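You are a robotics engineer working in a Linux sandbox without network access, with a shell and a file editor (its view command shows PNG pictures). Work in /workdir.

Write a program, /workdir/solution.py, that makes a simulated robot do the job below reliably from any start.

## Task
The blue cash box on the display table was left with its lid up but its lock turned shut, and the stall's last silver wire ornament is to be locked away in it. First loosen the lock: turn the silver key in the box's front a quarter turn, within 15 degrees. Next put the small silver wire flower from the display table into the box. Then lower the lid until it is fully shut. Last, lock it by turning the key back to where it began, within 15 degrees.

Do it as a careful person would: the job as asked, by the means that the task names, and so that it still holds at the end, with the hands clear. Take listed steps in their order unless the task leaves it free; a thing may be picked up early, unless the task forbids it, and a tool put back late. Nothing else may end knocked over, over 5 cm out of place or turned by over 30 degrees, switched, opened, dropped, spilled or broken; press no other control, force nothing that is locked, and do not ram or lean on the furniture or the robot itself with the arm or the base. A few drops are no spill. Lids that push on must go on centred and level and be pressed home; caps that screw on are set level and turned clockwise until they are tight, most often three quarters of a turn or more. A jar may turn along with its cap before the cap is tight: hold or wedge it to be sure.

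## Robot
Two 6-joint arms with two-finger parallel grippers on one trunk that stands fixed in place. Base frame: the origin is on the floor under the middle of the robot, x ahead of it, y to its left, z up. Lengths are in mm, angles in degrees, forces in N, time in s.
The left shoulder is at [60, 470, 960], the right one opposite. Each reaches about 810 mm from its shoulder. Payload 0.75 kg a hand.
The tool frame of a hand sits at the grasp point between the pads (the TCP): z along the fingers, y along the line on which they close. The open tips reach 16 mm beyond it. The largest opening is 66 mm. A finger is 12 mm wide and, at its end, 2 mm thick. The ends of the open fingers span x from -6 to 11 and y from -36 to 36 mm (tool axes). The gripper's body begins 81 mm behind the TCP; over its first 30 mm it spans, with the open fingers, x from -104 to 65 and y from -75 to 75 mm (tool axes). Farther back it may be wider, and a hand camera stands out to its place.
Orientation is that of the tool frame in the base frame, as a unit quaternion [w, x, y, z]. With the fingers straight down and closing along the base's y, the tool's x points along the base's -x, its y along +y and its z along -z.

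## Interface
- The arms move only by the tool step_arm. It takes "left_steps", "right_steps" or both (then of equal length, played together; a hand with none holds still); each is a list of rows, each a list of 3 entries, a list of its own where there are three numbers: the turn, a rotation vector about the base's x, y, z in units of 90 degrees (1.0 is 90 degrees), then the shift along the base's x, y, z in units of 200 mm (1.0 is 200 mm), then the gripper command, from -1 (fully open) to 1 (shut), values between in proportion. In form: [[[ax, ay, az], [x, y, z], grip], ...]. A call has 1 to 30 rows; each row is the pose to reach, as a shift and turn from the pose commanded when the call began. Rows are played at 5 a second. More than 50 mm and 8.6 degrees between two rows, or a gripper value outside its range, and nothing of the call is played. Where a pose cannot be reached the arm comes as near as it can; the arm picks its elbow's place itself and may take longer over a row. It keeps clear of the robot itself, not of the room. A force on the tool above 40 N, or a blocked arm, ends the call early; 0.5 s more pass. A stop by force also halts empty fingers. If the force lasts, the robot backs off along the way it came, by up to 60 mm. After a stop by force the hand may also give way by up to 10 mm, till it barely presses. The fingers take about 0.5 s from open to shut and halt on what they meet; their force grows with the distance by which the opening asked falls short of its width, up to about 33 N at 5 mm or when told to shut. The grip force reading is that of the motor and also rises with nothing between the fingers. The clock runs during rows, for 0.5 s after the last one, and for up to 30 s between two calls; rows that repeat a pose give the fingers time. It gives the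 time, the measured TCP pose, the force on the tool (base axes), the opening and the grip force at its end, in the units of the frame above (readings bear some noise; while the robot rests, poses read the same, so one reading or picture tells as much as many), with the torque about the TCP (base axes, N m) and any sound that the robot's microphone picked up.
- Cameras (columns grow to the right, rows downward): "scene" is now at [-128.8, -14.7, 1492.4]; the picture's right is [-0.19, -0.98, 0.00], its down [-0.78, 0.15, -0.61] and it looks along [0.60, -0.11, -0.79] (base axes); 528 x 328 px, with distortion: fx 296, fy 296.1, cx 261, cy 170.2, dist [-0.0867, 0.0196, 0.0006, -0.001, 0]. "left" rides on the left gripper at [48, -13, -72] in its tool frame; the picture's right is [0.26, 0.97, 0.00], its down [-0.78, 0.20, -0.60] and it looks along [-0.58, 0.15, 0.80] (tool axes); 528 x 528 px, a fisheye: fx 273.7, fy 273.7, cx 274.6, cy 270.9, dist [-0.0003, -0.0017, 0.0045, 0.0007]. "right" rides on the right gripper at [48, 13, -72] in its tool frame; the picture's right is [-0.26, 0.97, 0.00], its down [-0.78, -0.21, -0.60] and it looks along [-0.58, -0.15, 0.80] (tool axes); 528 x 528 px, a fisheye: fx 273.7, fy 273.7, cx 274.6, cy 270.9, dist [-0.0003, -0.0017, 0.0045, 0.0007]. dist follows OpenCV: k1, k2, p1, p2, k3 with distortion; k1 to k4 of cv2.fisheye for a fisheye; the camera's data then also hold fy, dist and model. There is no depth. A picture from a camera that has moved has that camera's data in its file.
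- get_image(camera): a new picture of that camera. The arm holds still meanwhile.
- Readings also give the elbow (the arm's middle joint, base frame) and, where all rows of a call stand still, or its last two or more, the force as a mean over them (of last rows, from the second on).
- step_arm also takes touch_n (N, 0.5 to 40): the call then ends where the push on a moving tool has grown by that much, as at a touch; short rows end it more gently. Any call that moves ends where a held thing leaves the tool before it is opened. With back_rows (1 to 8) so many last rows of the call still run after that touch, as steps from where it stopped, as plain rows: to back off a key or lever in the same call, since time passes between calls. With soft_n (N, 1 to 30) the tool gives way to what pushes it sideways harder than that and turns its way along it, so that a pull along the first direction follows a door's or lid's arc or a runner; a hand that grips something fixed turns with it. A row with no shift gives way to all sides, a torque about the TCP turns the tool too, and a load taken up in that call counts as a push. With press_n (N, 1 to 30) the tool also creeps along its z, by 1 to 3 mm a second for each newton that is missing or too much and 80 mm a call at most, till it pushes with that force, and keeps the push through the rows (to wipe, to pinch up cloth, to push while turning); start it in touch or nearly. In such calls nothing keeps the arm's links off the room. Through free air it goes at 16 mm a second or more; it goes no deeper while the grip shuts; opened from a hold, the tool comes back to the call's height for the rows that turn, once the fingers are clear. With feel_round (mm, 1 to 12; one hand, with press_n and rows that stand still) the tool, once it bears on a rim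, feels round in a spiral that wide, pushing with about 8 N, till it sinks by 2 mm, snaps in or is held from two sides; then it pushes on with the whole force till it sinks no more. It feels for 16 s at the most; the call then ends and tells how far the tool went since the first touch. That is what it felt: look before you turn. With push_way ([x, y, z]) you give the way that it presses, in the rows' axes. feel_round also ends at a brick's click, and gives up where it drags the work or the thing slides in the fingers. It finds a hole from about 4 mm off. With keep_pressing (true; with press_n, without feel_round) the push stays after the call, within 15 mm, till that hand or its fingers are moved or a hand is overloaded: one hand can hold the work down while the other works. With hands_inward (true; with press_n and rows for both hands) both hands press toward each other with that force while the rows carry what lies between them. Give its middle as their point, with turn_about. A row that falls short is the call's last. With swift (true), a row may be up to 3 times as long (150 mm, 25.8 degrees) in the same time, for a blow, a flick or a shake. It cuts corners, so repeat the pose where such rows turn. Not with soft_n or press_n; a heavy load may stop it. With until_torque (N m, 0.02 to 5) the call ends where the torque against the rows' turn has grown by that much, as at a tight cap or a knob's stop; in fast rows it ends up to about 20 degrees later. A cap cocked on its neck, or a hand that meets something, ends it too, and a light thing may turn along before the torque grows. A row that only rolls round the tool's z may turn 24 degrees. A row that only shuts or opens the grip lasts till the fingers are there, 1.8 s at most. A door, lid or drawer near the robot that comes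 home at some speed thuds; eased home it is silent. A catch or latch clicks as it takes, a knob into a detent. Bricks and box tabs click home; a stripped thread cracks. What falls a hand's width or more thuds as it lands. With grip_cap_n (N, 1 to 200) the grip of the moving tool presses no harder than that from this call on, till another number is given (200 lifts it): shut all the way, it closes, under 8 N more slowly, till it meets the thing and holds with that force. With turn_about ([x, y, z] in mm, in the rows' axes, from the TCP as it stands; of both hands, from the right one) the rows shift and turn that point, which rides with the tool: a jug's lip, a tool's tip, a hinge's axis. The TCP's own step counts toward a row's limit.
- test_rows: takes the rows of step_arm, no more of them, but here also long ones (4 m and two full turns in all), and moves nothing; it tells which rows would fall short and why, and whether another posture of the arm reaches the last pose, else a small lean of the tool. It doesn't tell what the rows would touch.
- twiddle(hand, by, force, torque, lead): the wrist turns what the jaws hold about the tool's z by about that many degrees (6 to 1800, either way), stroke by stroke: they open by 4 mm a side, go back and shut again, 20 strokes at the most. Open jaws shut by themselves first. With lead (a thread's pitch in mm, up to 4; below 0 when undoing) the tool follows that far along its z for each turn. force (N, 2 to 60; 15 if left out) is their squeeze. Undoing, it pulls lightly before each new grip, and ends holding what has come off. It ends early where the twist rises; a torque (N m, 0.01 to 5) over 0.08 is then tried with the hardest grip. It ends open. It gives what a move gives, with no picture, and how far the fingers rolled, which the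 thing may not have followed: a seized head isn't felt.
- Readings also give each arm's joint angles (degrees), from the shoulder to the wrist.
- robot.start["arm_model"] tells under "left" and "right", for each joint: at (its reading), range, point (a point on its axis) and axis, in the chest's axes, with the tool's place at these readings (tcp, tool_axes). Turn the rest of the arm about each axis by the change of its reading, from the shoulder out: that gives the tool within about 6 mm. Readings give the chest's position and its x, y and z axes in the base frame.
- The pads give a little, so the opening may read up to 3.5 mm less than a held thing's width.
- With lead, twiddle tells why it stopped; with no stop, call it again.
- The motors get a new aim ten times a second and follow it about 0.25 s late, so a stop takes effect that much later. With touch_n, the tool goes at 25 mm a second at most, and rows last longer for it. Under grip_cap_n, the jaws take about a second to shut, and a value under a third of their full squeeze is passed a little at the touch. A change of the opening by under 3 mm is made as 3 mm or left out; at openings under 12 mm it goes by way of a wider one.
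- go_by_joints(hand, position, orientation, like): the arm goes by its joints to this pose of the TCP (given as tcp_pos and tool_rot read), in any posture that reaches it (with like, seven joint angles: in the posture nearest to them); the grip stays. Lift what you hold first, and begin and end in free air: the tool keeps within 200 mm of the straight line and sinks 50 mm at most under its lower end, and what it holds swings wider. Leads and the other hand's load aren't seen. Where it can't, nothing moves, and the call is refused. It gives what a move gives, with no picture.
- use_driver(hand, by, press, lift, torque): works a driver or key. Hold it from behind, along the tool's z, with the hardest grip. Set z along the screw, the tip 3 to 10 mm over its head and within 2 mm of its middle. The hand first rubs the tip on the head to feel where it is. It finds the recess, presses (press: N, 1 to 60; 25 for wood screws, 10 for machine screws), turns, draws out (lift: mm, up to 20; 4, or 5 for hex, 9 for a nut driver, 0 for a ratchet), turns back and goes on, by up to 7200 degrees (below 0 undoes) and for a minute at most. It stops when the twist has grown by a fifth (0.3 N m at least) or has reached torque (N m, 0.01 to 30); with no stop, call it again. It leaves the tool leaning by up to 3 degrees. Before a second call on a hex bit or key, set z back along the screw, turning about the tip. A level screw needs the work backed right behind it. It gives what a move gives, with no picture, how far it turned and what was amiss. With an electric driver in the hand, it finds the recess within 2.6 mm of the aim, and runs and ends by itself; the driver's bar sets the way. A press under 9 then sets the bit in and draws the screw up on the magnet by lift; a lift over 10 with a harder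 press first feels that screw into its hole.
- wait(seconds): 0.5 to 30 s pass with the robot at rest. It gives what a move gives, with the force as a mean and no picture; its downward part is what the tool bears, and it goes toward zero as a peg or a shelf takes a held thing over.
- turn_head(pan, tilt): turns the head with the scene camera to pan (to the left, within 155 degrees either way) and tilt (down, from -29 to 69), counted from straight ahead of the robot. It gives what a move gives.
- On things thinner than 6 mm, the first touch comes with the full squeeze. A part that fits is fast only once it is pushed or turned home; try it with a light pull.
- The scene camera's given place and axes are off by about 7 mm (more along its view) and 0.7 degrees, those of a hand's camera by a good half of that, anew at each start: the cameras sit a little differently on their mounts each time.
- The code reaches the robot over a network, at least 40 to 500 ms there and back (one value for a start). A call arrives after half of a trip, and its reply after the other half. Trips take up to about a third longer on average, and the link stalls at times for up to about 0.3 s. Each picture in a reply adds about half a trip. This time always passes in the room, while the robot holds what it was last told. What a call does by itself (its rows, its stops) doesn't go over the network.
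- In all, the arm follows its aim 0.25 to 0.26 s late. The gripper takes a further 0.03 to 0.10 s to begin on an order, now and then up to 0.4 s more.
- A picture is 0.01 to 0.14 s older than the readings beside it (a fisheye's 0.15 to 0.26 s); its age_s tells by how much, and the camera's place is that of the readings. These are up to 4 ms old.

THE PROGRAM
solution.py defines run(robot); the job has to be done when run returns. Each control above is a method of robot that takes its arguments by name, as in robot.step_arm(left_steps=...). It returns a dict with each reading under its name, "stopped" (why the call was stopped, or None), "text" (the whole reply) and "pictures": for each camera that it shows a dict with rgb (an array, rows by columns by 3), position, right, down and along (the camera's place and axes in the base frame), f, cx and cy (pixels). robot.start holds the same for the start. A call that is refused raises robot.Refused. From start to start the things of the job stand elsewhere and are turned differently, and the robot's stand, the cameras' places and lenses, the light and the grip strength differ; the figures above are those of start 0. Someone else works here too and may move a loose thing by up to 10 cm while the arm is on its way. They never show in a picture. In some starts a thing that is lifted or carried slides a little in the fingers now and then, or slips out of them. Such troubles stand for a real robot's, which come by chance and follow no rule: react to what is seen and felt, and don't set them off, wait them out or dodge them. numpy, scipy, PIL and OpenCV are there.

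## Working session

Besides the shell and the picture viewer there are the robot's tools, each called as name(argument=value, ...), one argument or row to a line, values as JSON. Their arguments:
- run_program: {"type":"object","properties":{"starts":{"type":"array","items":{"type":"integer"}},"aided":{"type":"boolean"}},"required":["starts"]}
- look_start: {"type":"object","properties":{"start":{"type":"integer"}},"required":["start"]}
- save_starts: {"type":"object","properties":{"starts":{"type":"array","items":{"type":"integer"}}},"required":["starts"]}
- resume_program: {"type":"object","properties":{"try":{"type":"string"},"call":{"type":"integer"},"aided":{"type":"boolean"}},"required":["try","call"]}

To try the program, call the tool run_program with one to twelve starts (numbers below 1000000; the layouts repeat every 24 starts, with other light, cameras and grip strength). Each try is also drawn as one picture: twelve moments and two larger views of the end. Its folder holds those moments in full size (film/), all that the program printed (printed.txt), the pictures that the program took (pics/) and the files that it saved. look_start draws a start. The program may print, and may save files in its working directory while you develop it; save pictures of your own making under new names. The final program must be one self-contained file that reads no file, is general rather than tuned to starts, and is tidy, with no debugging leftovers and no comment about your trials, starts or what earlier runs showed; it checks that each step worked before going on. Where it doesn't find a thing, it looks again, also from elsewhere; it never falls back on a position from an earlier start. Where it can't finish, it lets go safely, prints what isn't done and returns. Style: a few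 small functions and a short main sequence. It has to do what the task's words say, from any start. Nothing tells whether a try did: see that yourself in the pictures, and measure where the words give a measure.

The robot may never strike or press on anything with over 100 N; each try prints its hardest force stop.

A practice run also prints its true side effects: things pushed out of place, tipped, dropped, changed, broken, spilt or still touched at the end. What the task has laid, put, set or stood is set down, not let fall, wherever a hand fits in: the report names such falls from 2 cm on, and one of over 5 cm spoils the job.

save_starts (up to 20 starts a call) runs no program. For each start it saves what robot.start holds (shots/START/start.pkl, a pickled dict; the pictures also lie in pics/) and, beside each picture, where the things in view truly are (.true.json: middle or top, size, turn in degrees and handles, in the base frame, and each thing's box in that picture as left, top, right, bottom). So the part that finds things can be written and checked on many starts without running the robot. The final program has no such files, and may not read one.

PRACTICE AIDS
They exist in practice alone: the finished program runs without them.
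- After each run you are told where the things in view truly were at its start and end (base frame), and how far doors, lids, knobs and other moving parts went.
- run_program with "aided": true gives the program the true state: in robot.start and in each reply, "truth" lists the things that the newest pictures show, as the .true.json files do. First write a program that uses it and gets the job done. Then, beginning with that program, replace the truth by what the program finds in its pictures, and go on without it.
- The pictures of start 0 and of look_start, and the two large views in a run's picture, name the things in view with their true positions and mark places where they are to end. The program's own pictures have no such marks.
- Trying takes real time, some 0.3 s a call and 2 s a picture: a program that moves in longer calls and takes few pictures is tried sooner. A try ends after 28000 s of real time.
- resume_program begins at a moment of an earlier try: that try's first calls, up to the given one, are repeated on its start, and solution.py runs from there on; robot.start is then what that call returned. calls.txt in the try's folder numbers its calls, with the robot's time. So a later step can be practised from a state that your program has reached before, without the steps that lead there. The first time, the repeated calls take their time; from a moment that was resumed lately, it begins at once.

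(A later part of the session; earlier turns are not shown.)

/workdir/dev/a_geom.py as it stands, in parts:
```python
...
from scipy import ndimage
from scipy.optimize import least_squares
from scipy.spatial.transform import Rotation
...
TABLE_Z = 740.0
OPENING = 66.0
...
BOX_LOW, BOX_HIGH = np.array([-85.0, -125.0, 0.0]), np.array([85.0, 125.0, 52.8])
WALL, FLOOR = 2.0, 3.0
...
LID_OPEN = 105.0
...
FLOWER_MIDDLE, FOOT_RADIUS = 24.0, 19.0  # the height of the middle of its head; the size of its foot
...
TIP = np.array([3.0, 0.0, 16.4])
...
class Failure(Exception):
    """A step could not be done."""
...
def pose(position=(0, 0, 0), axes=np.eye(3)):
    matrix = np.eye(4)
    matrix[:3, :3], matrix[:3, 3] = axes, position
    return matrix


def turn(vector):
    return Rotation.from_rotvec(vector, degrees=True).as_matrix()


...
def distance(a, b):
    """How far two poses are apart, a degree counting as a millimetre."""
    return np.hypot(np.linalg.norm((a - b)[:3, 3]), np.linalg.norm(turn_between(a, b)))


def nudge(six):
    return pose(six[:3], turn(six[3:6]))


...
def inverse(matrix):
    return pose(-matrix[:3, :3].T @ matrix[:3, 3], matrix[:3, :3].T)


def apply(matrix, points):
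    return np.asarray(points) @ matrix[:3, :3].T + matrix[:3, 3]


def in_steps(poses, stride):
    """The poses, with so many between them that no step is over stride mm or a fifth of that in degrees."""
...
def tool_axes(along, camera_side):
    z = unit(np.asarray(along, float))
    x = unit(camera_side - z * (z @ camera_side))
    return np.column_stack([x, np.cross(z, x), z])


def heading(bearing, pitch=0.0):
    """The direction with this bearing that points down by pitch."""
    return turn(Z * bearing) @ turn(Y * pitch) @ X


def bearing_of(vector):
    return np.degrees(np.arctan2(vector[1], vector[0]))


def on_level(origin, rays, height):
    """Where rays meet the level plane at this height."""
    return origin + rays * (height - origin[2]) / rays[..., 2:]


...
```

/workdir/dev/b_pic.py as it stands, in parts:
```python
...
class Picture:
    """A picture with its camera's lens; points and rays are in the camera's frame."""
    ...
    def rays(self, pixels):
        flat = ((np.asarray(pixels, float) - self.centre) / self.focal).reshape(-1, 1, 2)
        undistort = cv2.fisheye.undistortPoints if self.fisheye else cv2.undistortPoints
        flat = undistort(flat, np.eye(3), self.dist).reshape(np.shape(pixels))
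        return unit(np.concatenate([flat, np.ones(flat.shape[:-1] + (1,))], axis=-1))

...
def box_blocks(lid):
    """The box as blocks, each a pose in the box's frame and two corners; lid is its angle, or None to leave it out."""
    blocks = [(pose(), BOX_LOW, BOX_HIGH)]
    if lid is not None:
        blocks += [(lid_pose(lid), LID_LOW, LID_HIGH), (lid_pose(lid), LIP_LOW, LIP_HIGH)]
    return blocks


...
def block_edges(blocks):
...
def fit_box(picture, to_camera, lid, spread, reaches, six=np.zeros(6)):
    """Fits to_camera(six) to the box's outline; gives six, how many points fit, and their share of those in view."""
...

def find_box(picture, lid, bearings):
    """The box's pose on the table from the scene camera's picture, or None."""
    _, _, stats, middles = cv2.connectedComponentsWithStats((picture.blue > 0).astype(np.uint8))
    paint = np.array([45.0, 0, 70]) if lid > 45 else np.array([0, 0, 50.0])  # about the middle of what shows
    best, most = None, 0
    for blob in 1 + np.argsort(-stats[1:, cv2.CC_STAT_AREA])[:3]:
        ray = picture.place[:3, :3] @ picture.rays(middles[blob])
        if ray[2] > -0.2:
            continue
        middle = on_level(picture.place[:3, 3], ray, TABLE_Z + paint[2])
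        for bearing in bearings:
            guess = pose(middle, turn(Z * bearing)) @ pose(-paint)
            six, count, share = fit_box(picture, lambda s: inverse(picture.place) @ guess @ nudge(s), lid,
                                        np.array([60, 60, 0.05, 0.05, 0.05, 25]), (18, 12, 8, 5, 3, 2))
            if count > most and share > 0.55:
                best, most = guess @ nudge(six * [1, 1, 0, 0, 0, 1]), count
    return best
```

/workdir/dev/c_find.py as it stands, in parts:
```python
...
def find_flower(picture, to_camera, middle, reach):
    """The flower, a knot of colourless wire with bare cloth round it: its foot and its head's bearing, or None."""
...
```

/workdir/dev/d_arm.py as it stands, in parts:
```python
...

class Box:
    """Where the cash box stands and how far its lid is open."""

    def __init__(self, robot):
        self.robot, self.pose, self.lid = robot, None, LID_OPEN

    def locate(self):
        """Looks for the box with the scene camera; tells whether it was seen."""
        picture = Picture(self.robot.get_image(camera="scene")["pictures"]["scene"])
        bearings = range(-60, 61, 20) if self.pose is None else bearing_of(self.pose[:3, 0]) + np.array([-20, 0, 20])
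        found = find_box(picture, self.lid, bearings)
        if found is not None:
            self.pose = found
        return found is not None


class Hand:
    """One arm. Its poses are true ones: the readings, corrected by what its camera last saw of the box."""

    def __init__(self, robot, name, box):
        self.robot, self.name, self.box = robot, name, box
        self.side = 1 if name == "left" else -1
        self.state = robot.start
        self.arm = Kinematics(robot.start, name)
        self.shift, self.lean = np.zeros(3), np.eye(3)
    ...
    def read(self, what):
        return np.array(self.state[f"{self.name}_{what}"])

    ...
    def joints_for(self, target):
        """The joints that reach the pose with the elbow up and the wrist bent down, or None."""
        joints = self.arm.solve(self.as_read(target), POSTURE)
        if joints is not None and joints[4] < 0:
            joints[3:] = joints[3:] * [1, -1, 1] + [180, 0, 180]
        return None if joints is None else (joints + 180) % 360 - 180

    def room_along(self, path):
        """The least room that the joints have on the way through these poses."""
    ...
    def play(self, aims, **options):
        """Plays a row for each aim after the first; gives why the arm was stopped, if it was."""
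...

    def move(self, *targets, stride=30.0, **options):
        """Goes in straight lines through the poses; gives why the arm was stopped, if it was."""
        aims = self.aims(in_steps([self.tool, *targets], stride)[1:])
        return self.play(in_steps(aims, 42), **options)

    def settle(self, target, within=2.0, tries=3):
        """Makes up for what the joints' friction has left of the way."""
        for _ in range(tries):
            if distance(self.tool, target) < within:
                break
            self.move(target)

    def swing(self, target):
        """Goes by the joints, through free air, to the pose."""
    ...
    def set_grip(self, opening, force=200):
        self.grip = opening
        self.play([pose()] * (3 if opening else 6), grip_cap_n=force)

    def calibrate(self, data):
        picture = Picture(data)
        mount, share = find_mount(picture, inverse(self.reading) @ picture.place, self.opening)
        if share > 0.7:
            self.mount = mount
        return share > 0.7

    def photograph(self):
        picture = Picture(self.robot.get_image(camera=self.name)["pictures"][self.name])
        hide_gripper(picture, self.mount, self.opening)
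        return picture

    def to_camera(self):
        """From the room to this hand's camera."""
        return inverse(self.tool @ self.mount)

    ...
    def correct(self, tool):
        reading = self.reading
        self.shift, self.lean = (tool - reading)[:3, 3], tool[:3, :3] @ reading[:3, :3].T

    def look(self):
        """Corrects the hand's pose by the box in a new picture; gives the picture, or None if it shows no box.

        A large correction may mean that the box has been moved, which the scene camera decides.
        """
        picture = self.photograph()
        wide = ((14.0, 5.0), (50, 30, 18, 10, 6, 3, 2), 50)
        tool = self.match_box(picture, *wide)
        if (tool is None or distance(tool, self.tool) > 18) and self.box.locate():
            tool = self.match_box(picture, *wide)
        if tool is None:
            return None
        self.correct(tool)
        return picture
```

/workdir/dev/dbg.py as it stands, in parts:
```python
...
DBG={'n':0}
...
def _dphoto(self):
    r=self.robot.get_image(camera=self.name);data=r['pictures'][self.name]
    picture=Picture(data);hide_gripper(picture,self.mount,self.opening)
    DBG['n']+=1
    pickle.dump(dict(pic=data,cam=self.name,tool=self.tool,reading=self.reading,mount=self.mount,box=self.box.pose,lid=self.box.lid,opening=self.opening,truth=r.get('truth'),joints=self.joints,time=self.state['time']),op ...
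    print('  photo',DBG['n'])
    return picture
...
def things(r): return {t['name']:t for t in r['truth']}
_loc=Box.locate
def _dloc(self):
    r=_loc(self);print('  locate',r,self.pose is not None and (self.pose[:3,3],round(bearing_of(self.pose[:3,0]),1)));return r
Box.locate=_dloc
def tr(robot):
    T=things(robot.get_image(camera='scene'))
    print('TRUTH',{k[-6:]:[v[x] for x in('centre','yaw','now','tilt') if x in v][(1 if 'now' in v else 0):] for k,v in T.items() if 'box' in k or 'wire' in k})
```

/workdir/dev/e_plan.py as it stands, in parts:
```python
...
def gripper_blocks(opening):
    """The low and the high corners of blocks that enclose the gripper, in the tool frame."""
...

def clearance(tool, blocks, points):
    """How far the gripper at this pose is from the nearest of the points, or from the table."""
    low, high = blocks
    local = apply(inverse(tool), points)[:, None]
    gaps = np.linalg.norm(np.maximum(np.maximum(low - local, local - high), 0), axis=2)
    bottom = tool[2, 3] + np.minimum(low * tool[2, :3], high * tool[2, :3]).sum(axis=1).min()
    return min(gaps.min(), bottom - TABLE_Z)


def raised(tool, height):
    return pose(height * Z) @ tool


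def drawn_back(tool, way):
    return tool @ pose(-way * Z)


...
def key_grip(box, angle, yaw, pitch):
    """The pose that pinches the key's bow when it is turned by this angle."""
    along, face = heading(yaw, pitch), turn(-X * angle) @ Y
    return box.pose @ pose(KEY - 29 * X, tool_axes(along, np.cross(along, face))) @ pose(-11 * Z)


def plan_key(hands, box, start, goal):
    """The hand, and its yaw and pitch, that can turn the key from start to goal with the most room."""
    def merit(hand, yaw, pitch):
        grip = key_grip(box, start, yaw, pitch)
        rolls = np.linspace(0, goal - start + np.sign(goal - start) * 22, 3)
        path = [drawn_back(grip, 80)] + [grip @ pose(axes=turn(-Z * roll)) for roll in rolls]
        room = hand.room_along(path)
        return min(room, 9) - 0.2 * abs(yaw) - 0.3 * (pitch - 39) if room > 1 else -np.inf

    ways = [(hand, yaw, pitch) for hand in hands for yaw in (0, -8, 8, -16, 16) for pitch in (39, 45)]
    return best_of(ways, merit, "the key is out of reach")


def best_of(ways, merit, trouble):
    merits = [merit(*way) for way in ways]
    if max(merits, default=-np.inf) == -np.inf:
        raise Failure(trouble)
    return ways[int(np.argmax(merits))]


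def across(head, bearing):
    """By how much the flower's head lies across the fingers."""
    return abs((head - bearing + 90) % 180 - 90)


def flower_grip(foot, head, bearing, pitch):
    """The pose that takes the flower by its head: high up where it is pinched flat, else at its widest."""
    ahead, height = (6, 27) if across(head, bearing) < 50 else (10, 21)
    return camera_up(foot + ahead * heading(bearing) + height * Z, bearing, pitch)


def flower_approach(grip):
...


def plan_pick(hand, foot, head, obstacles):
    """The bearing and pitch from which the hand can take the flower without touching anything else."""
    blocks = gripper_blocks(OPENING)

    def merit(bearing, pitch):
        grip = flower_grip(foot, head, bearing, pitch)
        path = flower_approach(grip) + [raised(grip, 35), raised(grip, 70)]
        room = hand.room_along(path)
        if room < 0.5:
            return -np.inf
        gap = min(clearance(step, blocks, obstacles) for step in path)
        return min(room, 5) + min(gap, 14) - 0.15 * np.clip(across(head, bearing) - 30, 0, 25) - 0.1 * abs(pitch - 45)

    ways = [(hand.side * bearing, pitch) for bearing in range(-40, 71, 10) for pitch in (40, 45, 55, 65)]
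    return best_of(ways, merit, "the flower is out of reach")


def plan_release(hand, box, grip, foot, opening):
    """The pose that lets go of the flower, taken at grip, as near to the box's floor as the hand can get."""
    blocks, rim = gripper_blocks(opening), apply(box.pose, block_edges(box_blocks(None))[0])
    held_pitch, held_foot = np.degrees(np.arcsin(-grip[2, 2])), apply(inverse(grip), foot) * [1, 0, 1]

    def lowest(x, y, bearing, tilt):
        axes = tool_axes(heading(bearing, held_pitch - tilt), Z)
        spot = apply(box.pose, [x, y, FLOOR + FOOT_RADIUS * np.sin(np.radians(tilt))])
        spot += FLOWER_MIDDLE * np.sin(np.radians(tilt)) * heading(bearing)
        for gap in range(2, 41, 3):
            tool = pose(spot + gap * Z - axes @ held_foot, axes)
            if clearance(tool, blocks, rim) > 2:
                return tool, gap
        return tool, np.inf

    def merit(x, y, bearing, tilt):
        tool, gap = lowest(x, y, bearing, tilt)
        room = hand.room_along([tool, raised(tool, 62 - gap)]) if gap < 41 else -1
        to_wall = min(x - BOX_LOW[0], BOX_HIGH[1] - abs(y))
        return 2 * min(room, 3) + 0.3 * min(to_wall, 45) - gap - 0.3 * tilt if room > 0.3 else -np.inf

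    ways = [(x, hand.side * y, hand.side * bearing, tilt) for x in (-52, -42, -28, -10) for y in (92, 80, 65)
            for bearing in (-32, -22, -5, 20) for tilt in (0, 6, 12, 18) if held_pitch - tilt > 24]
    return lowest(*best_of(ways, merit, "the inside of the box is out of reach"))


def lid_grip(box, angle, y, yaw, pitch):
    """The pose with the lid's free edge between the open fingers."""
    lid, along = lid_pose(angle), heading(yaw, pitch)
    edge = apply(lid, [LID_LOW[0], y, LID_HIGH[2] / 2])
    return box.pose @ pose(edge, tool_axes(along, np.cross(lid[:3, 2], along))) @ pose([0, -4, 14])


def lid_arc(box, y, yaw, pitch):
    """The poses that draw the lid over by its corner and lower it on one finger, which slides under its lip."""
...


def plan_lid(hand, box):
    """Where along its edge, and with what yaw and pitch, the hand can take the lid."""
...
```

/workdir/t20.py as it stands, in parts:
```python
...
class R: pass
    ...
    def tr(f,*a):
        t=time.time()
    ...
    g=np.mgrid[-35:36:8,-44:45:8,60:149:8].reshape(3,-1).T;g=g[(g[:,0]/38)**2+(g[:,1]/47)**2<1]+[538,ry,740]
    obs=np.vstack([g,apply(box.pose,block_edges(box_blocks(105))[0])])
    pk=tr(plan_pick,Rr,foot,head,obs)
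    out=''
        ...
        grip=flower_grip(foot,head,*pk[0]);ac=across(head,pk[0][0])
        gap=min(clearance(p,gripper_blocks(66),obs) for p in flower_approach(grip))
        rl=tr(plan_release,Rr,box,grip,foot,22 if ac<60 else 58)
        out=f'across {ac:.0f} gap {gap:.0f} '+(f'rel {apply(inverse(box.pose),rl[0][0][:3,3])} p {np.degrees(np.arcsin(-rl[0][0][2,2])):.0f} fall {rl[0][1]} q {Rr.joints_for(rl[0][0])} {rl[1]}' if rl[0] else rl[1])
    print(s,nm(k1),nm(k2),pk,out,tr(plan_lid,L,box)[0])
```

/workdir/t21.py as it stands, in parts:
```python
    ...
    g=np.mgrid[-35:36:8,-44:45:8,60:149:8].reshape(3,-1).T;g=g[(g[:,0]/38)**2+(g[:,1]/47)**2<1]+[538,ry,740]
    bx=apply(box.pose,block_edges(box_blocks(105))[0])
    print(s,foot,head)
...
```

View /workdir/view/a.png

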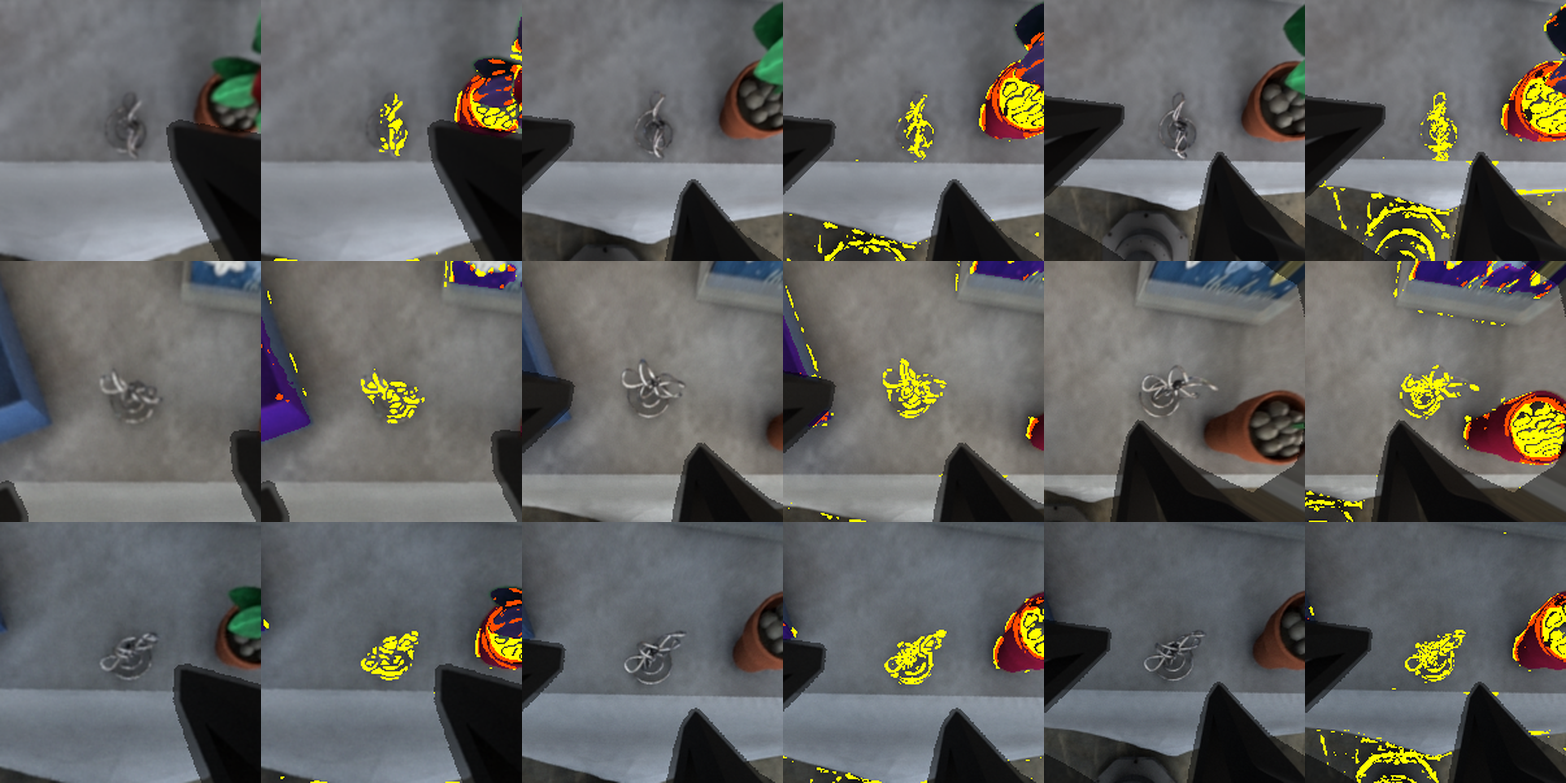

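View /workdir/view/b.png

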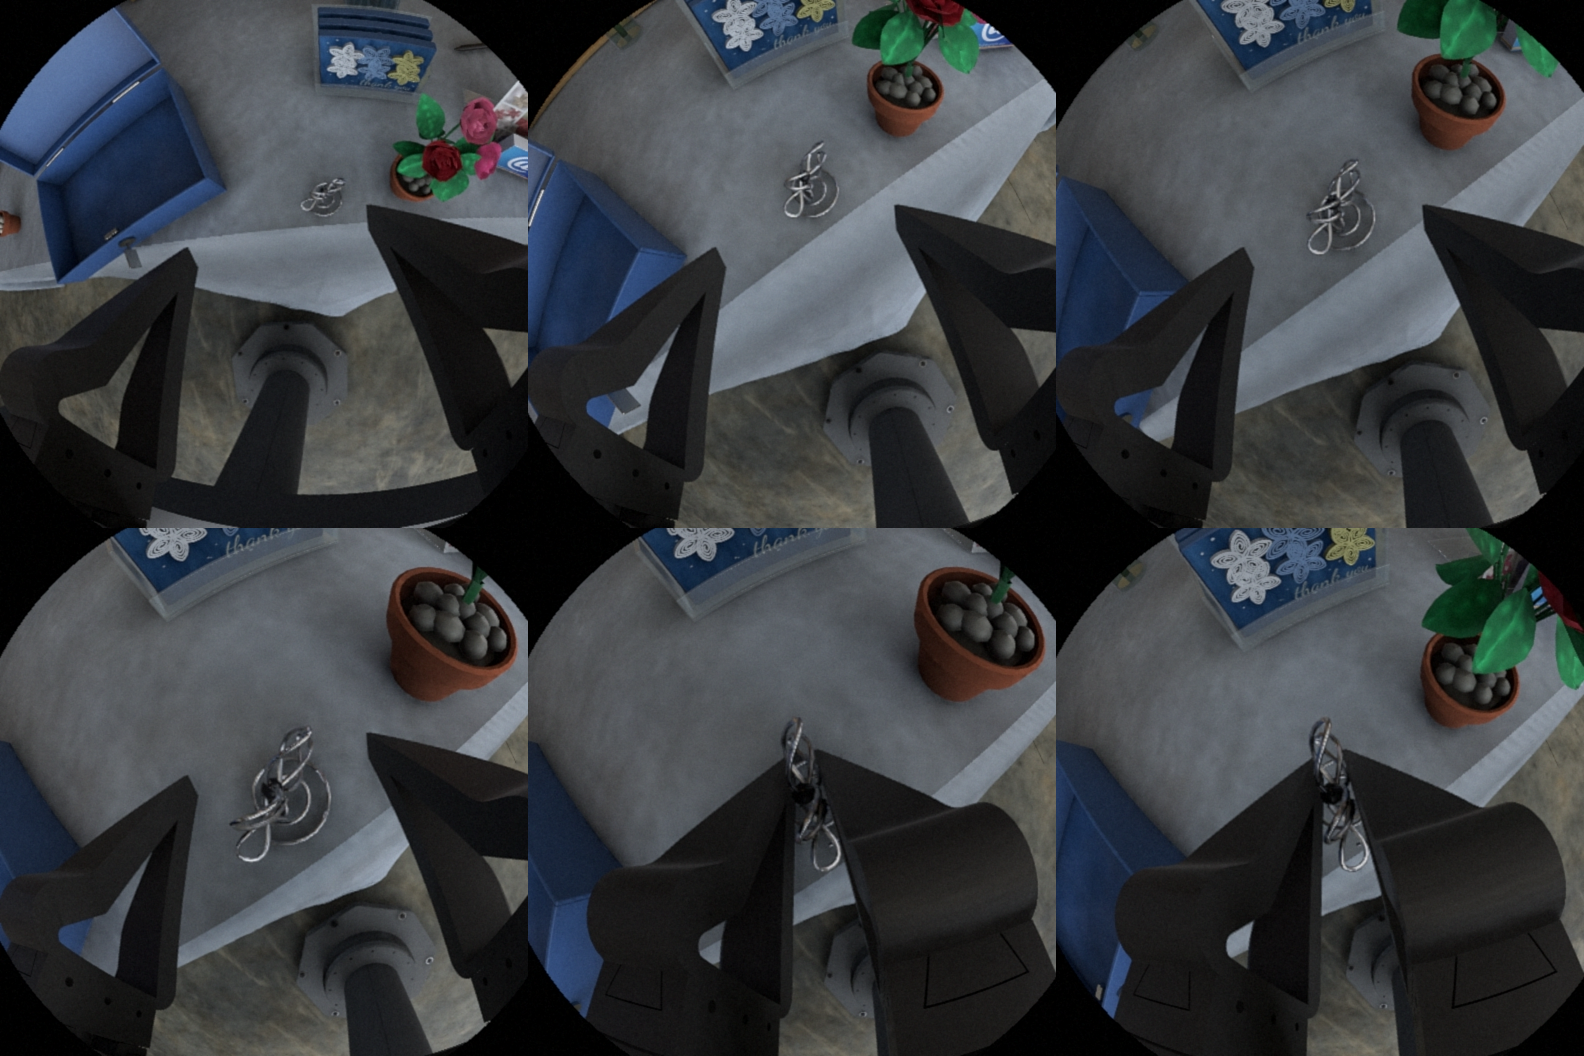

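```bash
cd /workdir && python3 - <<'EOF'
import re
p='dev/e_plan.py';s=open(p).read()
s=s.replace('''def clearance(tool, blocks, points):
    """How far the gripper at this pose is from the nearest of the points, or from the table."""
    low, high = blocks
    local = apply(inverse(tool), points)[:, None]
    gaps = np.linalg.norm(np.maximum(np.maximum(low - local, local - high), 0), axis=2)
    bottom = tool[2, 3] + np.minimum(low * tool[2, :3], high * tool[2, :3]).sum(axis=1).min()
    return min(gaps.min(), bottom - TABLE_Z)
''','''def gaps(tool, blocks, points):
    """How far each of the points is from the gripper at this pose."""
    local = apply(inverse(tool), points)[:, None]
    return np.linalg.norm(np.maximum(np.maximum(blocks[0] - local, local - blocks[1]), 0), axis=2).min(axis=1)


def clearance(tool, blocks, points):
    """How far the gripper is from the nearest of the points, or from the table."""
    bottom = tool[2, 3] + (blocks * tool[2, :3]).min(axis=0).sum(axis=1).min()
    return min(gaps(tool, blocks, points).min(), bottom - TABLE_Z)


def crowding(path, blocks, points):
    """A measure of how many of the points come how near to the gripper on its path."""
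    nearest = np.min([gaps(step, blocks, points) for step in path], axis=0)
    return np.log1p((np.clip(1 - nearest / 15, 0, 1) ** 2).sum())
''')
s=s.replace("for yaw in (0, -8, 8, -16, 16) for pitch in (39, 45)]","for yaw in range(-32, 33, 8) for pitch in (39, 45)]")
a=s.index('def plan_pick');b=s.index('def plan_release')
s=s[:a]+'''def plan_pick(hand, box, foot, head, clutter):
    """The bearing, pitch and opening with which the hand can take the flower and keep clear of all else."""
    edges = apply(box.pose, block_edges(box_blocks(box.lid))[0])

    def merit(bearing, pitch, opening):
        grip = flower_grip(foot, head, bearing, pitch)
        path, blocks = flower_approach(grip) + [raised(grip, 35), raised(grip, 70)], gripper_blocks(opening)
        room = hand.room_along(path)
        if room < 0.5:
            return -np.inf
        awkward = 0.1 * np.clip(across(head, bearing) - 30, 0, 25) + 0.1 * abs(pitch - 46) + 0.05 * (OPENING - opening)
        return min(room, 4) - 3 * crowding(path, blocks, clutter) - 2 * crowding(path, blocks, edges) - awkward

    ways = [(bearing, pitch, opening) for bearing in hand.side * np.arange(-24, 57, 8) for pitch in (42, 48, 56, 65)
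            for opening in {OPENING, min(OPENING, 38 + 0.6 * across(head, bearing))}]
    return best_of(ways, merit, "the flower is out of reach")


'''+s[b:]
open(p,'w').write(s)

p='dev/b_pic.py';s=open(p).read()
a=s.index('def find_box')
s=s[:a]+'''def find_box(picture, lid, bearings):
    """The box's pose on the table from the scene camera's picture, or None, and how well it fits."""
    _, _, stats, middles = cv2.connectedComponentsWithStats((picture.blue > 0).astype(np.uint8))
    paint = np.array([45.0, 0, 70]) if lid > 45 else np.array([0, 0, 50.0])  # about the middle of what shows
    best, most = None, 0
    for blob in 1 + np.argsort(-stats[1:, cv2.CC_STAT_AREA])[:3]:
        ray = picture.place[:3, :3] @ picture.rays(middles[blob])
        if ray[2] > -0.2:
            continue
        middle = on_level(picture.place[:3, 3], ray, TABLE_Z + paint[2])
        for bearing in bearings:
            guess = pose(middle, turn(Z * bearing)) @ pose(-paint)
            six, count, share = fit_box(picture, lambda s: inverse(picture.place) @ guess @ nudge(s), lid,
                                        np.array([60, 60, 0.05, 0.05, 0.05, 25]), (18, 12, 8, 5, 3, 2))
            if count * share > most and share > 0.55:
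                best, most = guess @ nudge(six * [1, 1, 0, 0, 0, 1]), count * share
    return best, most
'''
open(p,'w').write(s)

p='dev/d_arm.py';s=open(p).read()
a=s.index('class Box');b=s.index('class Hand')
s=s[:a]+'''class Box:
    """Where the cash box stands, how far its lid is open and its key turned, and whether the flower may be in it."""

    def __init__(self, robot):
        self.robot, self.pose, self.lid, self.key, self.may_hold_flower = robot, None, LID_OPEN, 0.0, False

    def locate(self, lids=None):
        """Looks for the box with the scene camera, trying these angles of its lid; tells whether it was seen."""
        picture = Picture(self.robot.get_image(camera="scene")["pictures"]["scene"])
        bearings = range(-60, 61, 20) if self.pose is None else bearing_of(self.pose[:3, 0]) + np.array([-20, 0, 20])
        found, _, lid = max(((*find_box(picture, lid, bearings), lid) for lid in lids or [self.lid]),
                            key=lambda fit: fit[1])
        if found is not None:
            self.pose, self.lid = found, lid
        return found is not None


'''+s[b:]
s=s.replace('''    def move(self, *targets, stride=30.0, **options):
        """Goes in straight lines through the poses; gives why the arm was stopped, if it was."""
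        aims = self.aims(in_steps([self.tool, *targets], stride)[1:])
        return self.play(in_steps(aims, 42), **options)
''','''    def try_move(self, *targets, stride=30.0, **options):
        """Goes in straight lines through the poses; gives why the arm was stopped, if it was."""
        aims = self.aims(in_steps([self.tool, *targets], stride)[1:])
        return self.play(in_steps(aims, 42), **options)

    def move(self, *targets, stride=30.0):
        stopped = self.try_move(*targets, stride=stride)
        if stopped:
            raise Failure(f"the {self.name} hand was stopped ({stopped})")
''')
s=s.replace('''gives the picture, or None if it shows no box.''','''gives the picture.''')
s=s.replace('''        if tool is None:
            return None
        self.correct(tool)''','''        if tool is None:
            raise Failure(f"the {self.name} hand's camera does not find the box")
        self.correct(tool)''')
open(p,'w').write(s)
EOF
cat > dev/f_main.py <<'EOF'


# ---------------------------------------------------------------- the steps

def rest_pose(hand):
    return pose([280, 300 * hand.side, 1050], tool_axes(-Z, -X))


def park(hand):
    """Takes the hand up and back to where it is out of the scene camera's view."""
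    if distance(hand.reading, rest_pose(hand)) > 60:
        tool = hand.tool
        up = raised(tool, max(0.0, min(80.0, 950 - tool[2, 3])))
        hand.try_move(pose(-20 * X) @ up, pose([min(0.0, 400 - tool[0, 3]), 0, 30]) @ up, stride=40)
        hand.shift, hand.lean = np.zeros(3), np.eye(3)
        hand.swing(rest_pose(hand))
    hand.set_grip(OPENING)


def approach(hand, target, distances):
    """Nears a pose at the box along the fingers, looking at each of these distances; gives the last picture."""
    planned = hand.box.pose
    relative = inverse(planned) @ target
    for way in distances:
        hand.move(drawn_back(hand.box.pose @ relative, way), stride=15 + way / 4)
        picture = hand.look()
        if distance(hand.box.pose, planned) > 20:
            raise Failure("the box has been moved")
        hand.settle(drawn_back(hand.box.pose @ relative, way), within=2 + way / 15)
    return picture


def roll_to_click(hand, angle):
    """Rolls the hand by about this angle, and on in small steps till the lock clicks; tells whether it did."""
    step = 8 * np.sign(angle)
    hand.try_move(hand.tool @ pose(axes=turn(-Z * (angle - 3 * step))), until_torque=0.4)
    hand.clicked = False
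    for _ in range(6):
        if not hand.clicked:
            hand.try_move(hand.tool @ pose(axes=turn(-Z * step)), until_torque=0.4)
    return hand.clicked


def turn_key(hands, box, goal):
    hand, yaw, pitch = plan_key(hands, box, box.key, goal)
    grip = key_grip(box, box.key, yaw, pitch)
    hand.swing(raised(drawn_back(grip, 110), 40))
    try:
        hand.look()
        hand.set_grip(30)
        approach(hand, grip, (70, 30, 0))
        hand.set_grip(0, force=15)
        clicked = hand.opening > 1 and roll_to_click(hand, goal - box.key)
    finally:
        hand.set_grip(30)
        hand.try_move(drawn_back(hand.tool, 40), stride=15)
    hand.set_grip(OPENING)
    hand.look()
    if not clicked:
        raise Failure("the key has not turned")
    box.key = goal


def survey(hands, box):
    """Looks for the flower beside the box; gives the hand that saw it, its foot and bearing, and what stands by."""
    scene = Picture(box.robot.get_image(camera="scene")["pictures"]["scene"])
    for hand in sorted(hands, key=lambda hand: hand.side):
        for ahead, aside in ((470, 225), (450, 290), (500, 170)):
            view = pose([ahead, box.pose[1, 3] + hand.side * aside, 940], tool_axes(heading(-10 * hand.side, 55), Z))
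            if hand.arm.room(hand.joints_for(view)) < 2:
                continue
            (hand.move if distance(hand.tool, view) < 150 else hand.swing)(view)
            picture = hand.look()
            found = find_flower(picture, hand.to_camera(), view[:3, 3] + 110 * X, 150)
            if found:
                views = [(picture, hand.to_camera()), (scene, inverse(scene.place))]
                return hand, *found, find_clutter(views, found[0])
        park(hand)
    raise Failure("the flower is nowhere to be seen")


def pick_flower(hand, box, foot, head, clutter):
    """Takes the flower; gives the pose at which it was gripped and where its foot stood."""
    bearing, pitch, opening = plan_pick(hand, box, foot, head, clutter)
    first = foot
    for station in range(3):
        hand.move(flower_approach(flower_grip(foot, head, bearing, pitch))[station])
        if station:
            found = find_flower(hand.photograph(), hand.to_camera(), foot, 25)
            if not found or np.linalg.norm(found[0] - first) > 20:
                raise Failure("the flower has been moved")
            foot = found[0]
    hand.set_grip(opening)
    grip = flower_grip(foot, head, bearing, pitch)
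    hand.settle(drawn_back(grip, 45), within=4)
    hand.move(grip, stride=15)
    hand.settle(grip)
    hand.photograph()
    hand.set_grip(0, force=12)
    if hand.opening < 1:
        raise Failure("the fingers have missed the flower")
    return hand.tool, foot


def set_flower_down(hand, box, grip, foot):
    """Carries the flower over the box's rim and sets it on its floor."""
    opening = min(OPENING, hand.opening + 12)
    hand.move(raised(grip, 75), stride=15)
    for _ in range(3):
        planned = box.pose
        release, gap = plan_release(hand, box, grip, foot, opening)
        over = raised(release, 72 - gap)
        hand.move(raised(drawn_back(over, 30), 10))
        hand.look()
        if distance(box.pose, planned) < 20:
            break
    release = box.pose @ inverse(planned) @ release
    approach(hand, raised(release, 65 - gap), [0])
    release = box.pose @ inverse(planned) @ release
    hand.move(release, stride=12)
    hand.settle(release)
    hand.photograph()
    hand.set_grip(opening)
    hand.try_move(raised(hand.tool, 65), stride=15)


def stow_flower(hands, box):
    hand, foot, head, clutter = survey(hands, box)
    try:
        grip, foot = pick_flower(hand, box, foot, head, clutter)
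        box.may_hold_flower = True
        set_flower_down(hand, box, grip, foot)
    finally:
        hand.set_grip(OPENING)
    hand.look()


def lower_lid(hand, box):
    y, yaw, pitch = plan_lid(hand, box)
    hand.swing(drawn_back(lid_arc(box, y, yaw, pitch)[0], 110))
    approach(hand, lid_arc(box, y, yaw, pitch)[0], (100, 50))
    arc = lid_arc(box, y, yaw, pitch)
    hand.move(arc[0], stride=15)
    hand.photograph()
    hand.move(*arc[1:], stride=15)
    hand.photograph()
    lower_tip = pose(-(TIP - Y * OPENING / 2))
    for x, z in ((-91, 62), (-93, 48), (-125, 48)):
        hand.move(pose(apply(box.pose, [x, 27, z]), arc[-1][:3, :3]) @ lower_tip, stride=5)
        hand.photograph()
    box.lid = 0.0
    hand.move(drawn_back(hand.tool, 50))
    hand.look()


def prepare(robot):
    box = Box(robot)
    hands = [Hand(robot, name, box) for name in ("left", "right")]
    for hand in hands:
        hand.calibrate(robot.start["pictures"][hand.name])
        hand.move(rest_pose(hand), stride=40)
    robot.turn_head(pan=0, tilt=48)
    return hands, box


def run(robot):
    hands, box = prepare(robot)
    steps = {"unlocking the box": lambda: turn_key(hands, box, 90),
             "putting the flower in": lambda: stow_flower(hands, box),
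             "shutting the lid": lambda: lower_lid(hands[0], box),
             "locking the box": lambda: turn_key(hands, box, 0)}
    for name, step in list(steps.items()):
        for _ in range(3):
            try:
                if not box.locate():
                    raise Failure("the box is nowhere to be seen")
                step()
                del steps[name]
                break
            except (Failure, robot.Refused) as trouble:
                print(f"{name}: {trouble}")
            finally:
                for hand in hands:
                    park(hand)
        else:
            print("Not done:", ", ".join(steps))
            return
EOF
cat > mk.sh <<'EOF'
# mk.sh [final]: builds solution.py
if [ "$1" = final ]; then cat dev/a_geom.py dev/b_pic.py dev/c_find.py dev/d_arm.py dev/e_plan.py dev/f_main.py > solution.py
else cat dev/a_geom.py dev/b_pic.py dev/c_find.py dev/d_arm.py dev/e_plan.py dev/f_main.py dev/dbg.py $1 > solution.py; fi
EOF
python3 - <<'EOF'
p='/workdir/dev/dbg.py';s=open(p).read()
s=s[:s.index('_loc=Box.locate')]+'''_loc=Box.locate
def _dloc(self,*a):
    r=_loc(self,*a);print('  locate',r,self.pose is not None and (self.pose[:3,3],round(bearing_of(self.pose[:3,0]),1)),self.lid);return r
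Box.locate=_dloc
def _wrap(name,fmt=lambda r:r):
    f=globals()[name]
    def g(*a,**k):
        r=f(*a,**k);print('  >',name,fmt(r));return r
    globals()[name]=g
_wrap('plan_key',lambda r:(r[0].name,r[1:]));_wrap('plan_pick');_wrap('plan_lid');_wrap('find_flower')
_wrap('plan_release',lambda r:(r[0][:3,3],bearing_of(r[0][:3,2]),np.degrees(np.arcsin(-r[0][2,2])),r[1]))
_fc=find_clutter
def find_clutter(views,middle):
    r=_fc(views,middle);pickle.dump(r,open(f"clutter{DBG['n']:02d}.pkl",'wb'));return r
def _tr(r):
    T={t['name']:t for t in r.get('truth') or []}
    if T: print('    TRUTH',{k[-6:]:[v[x] for x in('centre','yaw','now','tilt') if x in v][(1 if 'now' in v else 0):] for k,v in T.items() if 'box' in k or 'wire' in k or 'roses' in k})
'''
s=s.replace("print('  photo',DBG['n'])","print('  photo',DBG['n']);_tr(r)").replace("lid=self.box.lid,","lid=self.box.lid,key=self.box.key,")
open(p,'w').write(s)
EOF
sh mk.sh; python3 -c "import solution"
python3 - <<'EOF'
s=open('/workdir/t20.py').read()
s=s.replace("obs=np.vstack([g,apply(box.pose,block_edges(box_blocks(105))[0])])","bx=apply(box.pose,block_edges(box_blocks(105))[0])").replace("tr(plan_pick,Rr,foot,head,obs)","tr(plan_pick,Rr,box,foot,head,g)").replace("*pk[0])","*pk[0][:2])").replace("gap=min(clearance(p,gripper_blocks(66),obs) for p in flower_approach(grip))","gap=[round(min(gaps(p,gripper_blocks(pk[0][2]),o).min() for p in flower_approach(grip))) for o in (g,bx)]").replace("{gap:.0f}","{gap}").replace("print(s,nm(k1),nm(k2),pk,","print(s,nm(k1),nm(k2),np.array(pk[0]),pk[1],")
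open('/workdir/t20.py','w').write(s)
EOF
python3 t20.py
```

```text
0 ('l', -24, 39) ('r', -8, 39) [-40.  48.  66.] 1.5 across 34 gap [80, 25] rel [-35. -65.  42.] p 48 fall 2 q [  42.   61.   53.  -17.   25. -157.] 1.1 (100, -30, 48)
1 ('l', 0, 39) ('l', 0, 39) [-40.  48.  66.] 1.7 across 45 gap [24, 58] rel [-35. -68.  45.] p 48 fall 5 q [  51.   66.   43.  -23.   33. -147.] 1.2 (95, -20, 55)
2 ('l', 0, 39) ('l', 0, 39) [-24.  56.  66.] 1.2 across 46 gap [16, 10] rel [-48. -81.  44.] p 56 fall 2 q [  45.   64.   43.  -11.   40. -160.] 1.0 (100, -30, 48)
3 ('l', -16, 39) ('r', 0, 39) [-32.  42.  64.] 1.4 across 44 gap [21, 15] rel [-18. -80.  41.] p 42 fall 2 q [  45.   61.   56.  -45.   24. -122.] 0.9 (100, -30, 48)
4 ('l', 0, 39) ('l', 0, 39) [-48.  42.  66.] 0.9 across 56 gap [2, 22] rel [-14. -66.  38.] p 42 fall 5 q [  48.   64.   52.  -46.   27. -120.] 0.9 (105, -40, 40)
5 ('l', 0, 39) ('l', 0, 39) [ 0. 42. 66.] 0.5 across 70 gap [21, 0] rel [-47. -66.  57.] p 36 fall 23 q [  51.   67.   44.  -44.   22. -127.] 1.3 (95, -20, 55)
6 ('l', 0, 39) ('l', 0, 39) [-32.  42.  66.] 0.7 across 70 gap [1, 15] rel [-32. -66.  53.] p 42 fall 20 q [  47.   58.   59.  -37.   19. -134.] 1.0 (100, -30, 48)
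7 ('l', 0, 39) ('l', 0, 39) [-16.  56.  66.] 1.2 across 13 gap [46, 0] rel [-48. -81.  44.] p 56 fall 2 q [  45.   64.   43.  -11.   40. -160.] 1.0 (100, -30, 48)
8 ('l', 0, 39) ('l', 0, 39) [ 0. 42. 66.] 0.8 across 74 gap [12, 6] rel [-32. -65.  47.] p 42 fall 14 q [  49.   65.   46.  -42.   31. -124.] 1.2 (100, -30, 48)
9 ('l', 0, 39) ('l', 0, 39) [16. 42. 66.] 0.7 across 76 gap [24, 5] rel [-32. -66.  53.] p 42 fall 20 q [  47.   65.   46.  -28.   24. -145.] 1.3 (100, -30, 48)
10 ('l', 0, 39) ('l', 0, 39) [-48.  48.  66.] 1.2 across 46 gap [42, 18] rel [-18. -67.  43.] p 42 fall 2 q [  46.   67.   44.  -26.   24. -147.] 1.1 (100, -30, 48)
11 ('l', 0, 39) ('l', 0, 39) [-40.  48.  66.] 1.1 across 39 gap [39, 19] rel [-18. -67.  43.] p 42 fall 2 q [  46.   67.   44.  -26.   24. -147.] 1.2 (100, -30, 48)
12 ('l', -16, 39) ('l', -16, 39) [-24.  48.  66.] 1.6 across 24 gap [27, 69] rel [-49. -80.  48.] p 48 fall 8 q [  45.   68.   37.  -15.   34. -158.] 1.4 (95, -20, 55)
13 ('l', 0, 39) ('l', 0, 39) [-32.  42.  66.] 0.8 across 59 gap [5, 15] rel [-46. -81.  53.] p 42 fall 20 q [  49.   67.   41.  -28.   28. -143.] 1.2 (95, -20, 55)
14 ('l', 0, 39) ('l', 0, 39) [ 0. 42. 66.] 1.2 across 48 gap [13, 13] rel [-18. -67.  41.] p 42 fall 2 q [  46.   67.   44.  -26.   24. -146.] 1.1 (100, -30, 48)
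15 ('l', 0, 39) ('l', 0, 39) [ 0. 48. 66.] 1.6 across 11 gap [20, 20] rel [-35. -65.  42.] p 48 fall 2 q [  49.   68.   39.  -29.   38. -136.] 1.3 (100, -30, 48)
16 ('l', 0, 39) ('l', 0, 39) [16. 48. 66.] 1.0 across 82 gap [51, 28] rel [-46. -66.  56.] p 42 fall 20 q [  53.   65.   45.  -34.   28. -135.] 1.7 (95, -20, 55)
17 ('l', 0, 39) ('l', 0, 39) [-32.  48.  66.] 1.3 across 30 gap [29, 30] rel [-35. -65.  42.] p 48 fall 2 q [  49.   68.   39.  -29.   38. -136.] 1.1 (100, -30, 48)
18 ('l', 0, 39) ('l', 0, 39) [ 0. 65. 66.] 1.3 across 16 gap [16, 9] rel [-35. -81.  48.] p 53 fall 2 q [  45.   65.   41.  -12.   38. -160.] 1.1 (100, -30, 48)
19 ('l', 0, 39) ('l', 0, 39) [-24.  42.  66.] 0.7 across 64 gap [4, 20] rel [-47. -81.  60.] p 36 fall 26 q [  50.   67.   43.  -42.   22. -130.] 1.5 (70, -20, 55)
20 ('l', -8, 39) ('l', -8, 39) [-16.  48.  66.] 1.0 across 77 gap [17, 56] rel [-46. -65.  53.] p 42 fall 17 q [  48.   68.   39.  -26.   28. -145.] 1.6 (70, -20, 55)
21 ('l', 0, 39) ('l', 0, 39) [-24.  56.  66.] 1.2 across 6 gap [12, 0] rel [-48. -81.  44.] p 56 fall 2 q [  50.   66.   40.  -21.   46. -142.] 1.0 (100, -30, 48)
22 ('l', 0, 39) ('l', 0, 39) [ 0. 56. 66.] 0.6 across 63 gap [17, 0] rel [-46. -66.  57.] p 38 fall 17 q [  51.   68.   41.  -37.   25. -134.] 1.7 (95, -20, 55)
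23 ('l', -32, 39) ('l', -32, 39) [ 8. 48. 66.] 0.6 across 61 gap [17, 19] rel [-57. -65.  60.] p 36 fall 23 q [  43.   68.   42.  -27.   19. -148.] 1.9 (100, -30, 48)
```

```bash
cd /workdir && python3 - <<'EOF'
p='dev/e_plan.py';s=open(p).read()
a=s.index('    def lowest(');b=s.index('def lid_grip')
s=s[:a]+'''    def lowest(x, y, bearing, tilt):
        axes = tool_axes(heading(hand.side * bearing, held_pitch - tilt), Z)
        spot = apply(box.pose, [x, hand.side * y, FLOOR + FOOT_RADIUS * abs(np.sin(np.radians(tilt)))])
        spot += FLOWER_MIDDLE * np.sin(np.radians(tilt)) * heading(hand.side * bearing)
        tool, gap = pose(spot - axes @ held_foot, axes), 1.0
        for step in (24, 12, 6, 3, 1.5):
            gap += step * (clearance(raised(tool, gap + step - 1.5), blocks, rim) < 1)
        return raised(tool, gap), gap

    def cost(way):
        tool, gap = lowest(*way)
        room = max(hand.room_along([tool, raised(tool, 65 - gap)]), -20)
        to_wall = min(way[0] - BOX_LOW[0], BOX_HIGH[1] - way[1])
        return gap + 0.3 * abs(way[3]) - 0.3 * min(to_wall, 42) - min(room, 4) - 20 * min(room - 1, 0)

    bounds = [(-56, 0), (58, 96), (-38, 25), (-14, min(14, held_pitch - 30))]
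    tool, gap = lowest(*differential_evolution(cost, bounds, popsize=6, maxiter=14, seed=0, polish=False).x)
    if hand.room_along([tool]) < 0 or gap > 42:
        raise Failure("the inside of the box is out of reach")
    return tool, gap


'''+s[b:]
s=s.replace("0.05 * (OPENING - opening)","0.02 * (OPENING - opening)").replace("abs(pitch - 46)","abs(pitch - 52)")
s=s.replace("- 2 * crowding(path, blocks, edges)","- 2.5 * crowding(path, blocks, edges)")
open(p,'w').write(s)
p='dev/a_geom.py';s=open(p).read()
s=s.replace("import least_squares","import differential_evolution, least_squares")
open(p,'w').write(s)
EOF
sed -i 's/hand.opening + 12/hand.opening + 10/' dev/f_main.py; sed -i 's/22 if ac<60 else 58/18 if ac<60 else 56/' t20.py; python3 t20.py | cut -c28-
```

```text
39) [-40.  48.  66.] 1.6 across 34 gap [80, 25] rel [-34. -70.  41.] p 48 fall 1.0 q [  41.   61.   54.  -10.   24. -166.] 2.3 (100, -30, 48)
 [-40.  48.  66.] 2.1 across 45 gap [24, 58] rel [-28. -73.  41.] p 48 fall 1.0 q [  49.   66.   44.  -15.   30. -158.] 2.3 (95, -20, 55)
 [-24.  56.  66.] 1.3 across 46 gap [16, 10] rel [-47. -83.  43.] p 56 fall 1.0 q [  46.   65.   42.  -16.   42. -152.] 2.0 (100, -30, 48)
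9) [-32.  48.  64.] 1.6 across 44 gap [18, 15] rel [-21. -68.  41.] p 48 fall 1.0 q [  43.   62.   52.  -16.   26. -158.] 1.7 (100, -30, 48)
 [-48.  42.  66.] 1.0 across 56 gap [2, 22] rel [ -8. -66.  34.] p 42 fall 1.0 q [  48.   66.   48.  -44.   29. -121.] 2.1 (105, -40, 40)
 [ 0. 42. 66.] 0.6 across 70 gap [21, 0] rel [-49. -73.  53.] p 44 fall 19.0 q [  49.   68.   39.  -18.   29. -155.] 2.5 (95, -20, 55)
 [-32.  42.  66.] 0.8 across 70 gap [1, 15] rel [-25. -59.  35.] p 47 fall 1.0 q [  50.   68.   40.  -36.   38. -126.] 2.1 (100, -30, 48)
 [ 0. 65. 55.] 1.2 across 29 gap [36, 0] rel [-49. -84.  46.] p 57 fall 1.0 q [  45.   64.   43.  -12.   41. -159.] 2.1 (100, -30, 48)
 [-24.  65.  66.] 0.8 across 82 gap [22, 5] rel [-45. -66.  42.] p 52 fall 1.0 q [  48.   66.   41.  -24.   39. -142.] 2.6 (100, -30, 48)
 [24. 56. 66.] 0.9 across 68 gap [14, 6] rel [-41. -65.  42.] p 48 fall 4.0 q [  49.   69.   37.  -28.   38. -138.] 2.3 (100, -30, 48)
) [-48.  48.  66.] 1.1 across 46 gap [42, 18] rel [-38. -73.  41.] p 48 fall 1.0 q [  48.   66.   44.  -30.   35. -136.] 1.9 (100, -30, 48)
) [-40.  48.  66.] 1.3 across 39 gap [39, 19] rel [-38. -73.  41.] p 48 fall 1.0 q [  48.   65.   44.  -30.   35. -136.] 2.2 (100, -30, 48)
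, 39) [-24.  48.  66.] 1.7 across 24 gap [27, 69] rel [-46. -83.  45.] p 45 fall 4.0 q [  44.   68.   40.  -14.   29. -161.] 2.4 (95, -20, 55)
) [-32.  42.  66.] 0.8 across 59 gap [5, 15] rel [-47. -84.  49.] p 45 fall 14.5 q [  48.   68.   38.  -16.   30. -158.] 2.2 (95, -20, 55)
) [-24.  65.  52.] 1.2 across 24 gap [23, 10] rel [-49. -82.  46.] p 57 fall 1.0 q [  45.   64.   43.  -10.   41. -163.] 2.3 (100, -30, 48)
) [ 0. 48. 66.] 1.5 across 11 gap [20, 20] rel [-38. -73.  41.] p 48 fall 1.0 q [  48.   65.   44.  -30.   35. -136.] 2.0 (100, -30, 48)
) [24. 56. 66.] 0.8 across 90 gap [44, 30] rel [-38. -72.  50.] p 46 fall 11.5 q [  51.   68.   38.  -19.   33. -154.] 2.3 (95, -20, 55)
) [-32.  48.  66.] 1.3 across 30 gap [29, 30] rel [-38. -73.  41.] p 48 fall 1.0 q [  48.   65.   44.  -30.   35. -136.] 2.0 (100, -30, 48)
) [ 0. 65. 48.] 1.4 across 16 gap [16, 15] rel [-48. -85.  46.] p 58 fall 1.0 q [  44.   64.   42.   -6.   42. -169.] 2.6 (100, -30, 48)
) [-24.  42.  66.] 0.8 across 64 gap [4, 20] rel [-51. -78.  55.] p 39 fall 22.0 q [  49.   67.   42.  -28.   23. -145.] 2.4 (70, -20, 55)
39) [-16.  48.  66.] 1.0 across 77 gap [17, 56] rel [-49. -67.  48.] p 46 fall 13.0 q [  47.   69.   37.  -15.   31. -160.] 2.4 (70, -20, 55)
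) [-24.  56.  42.] 1.3 across 6 gap [23, 0] rel [-42. -79.  43.] p 56 fall 1.0 q [  47.   65.   42.  -12.   41. -159.] 2.2 (100, -30, 48)
) [ 0. 56. 66.] 0.6 across 63 gap [17, 0] rel [-50. -74.  55.] p 44 fall 16.0 q [  49.   67.   40.  -19.   29. -155.] 3.0 (95, -20, 55)
, 39) [ 8. 48. 66.] 0.6 across 61 gap [17, 19] rel [-59. -73.  56.] p 36 fall 19.0 q [  42.   67.   44.  -25.   16. -151.] 2.7 (100, -30, 48)
```

```bash
cd /workdir && sh mk.sh && python3 -c "import solution"
```

```text
(no output)
```

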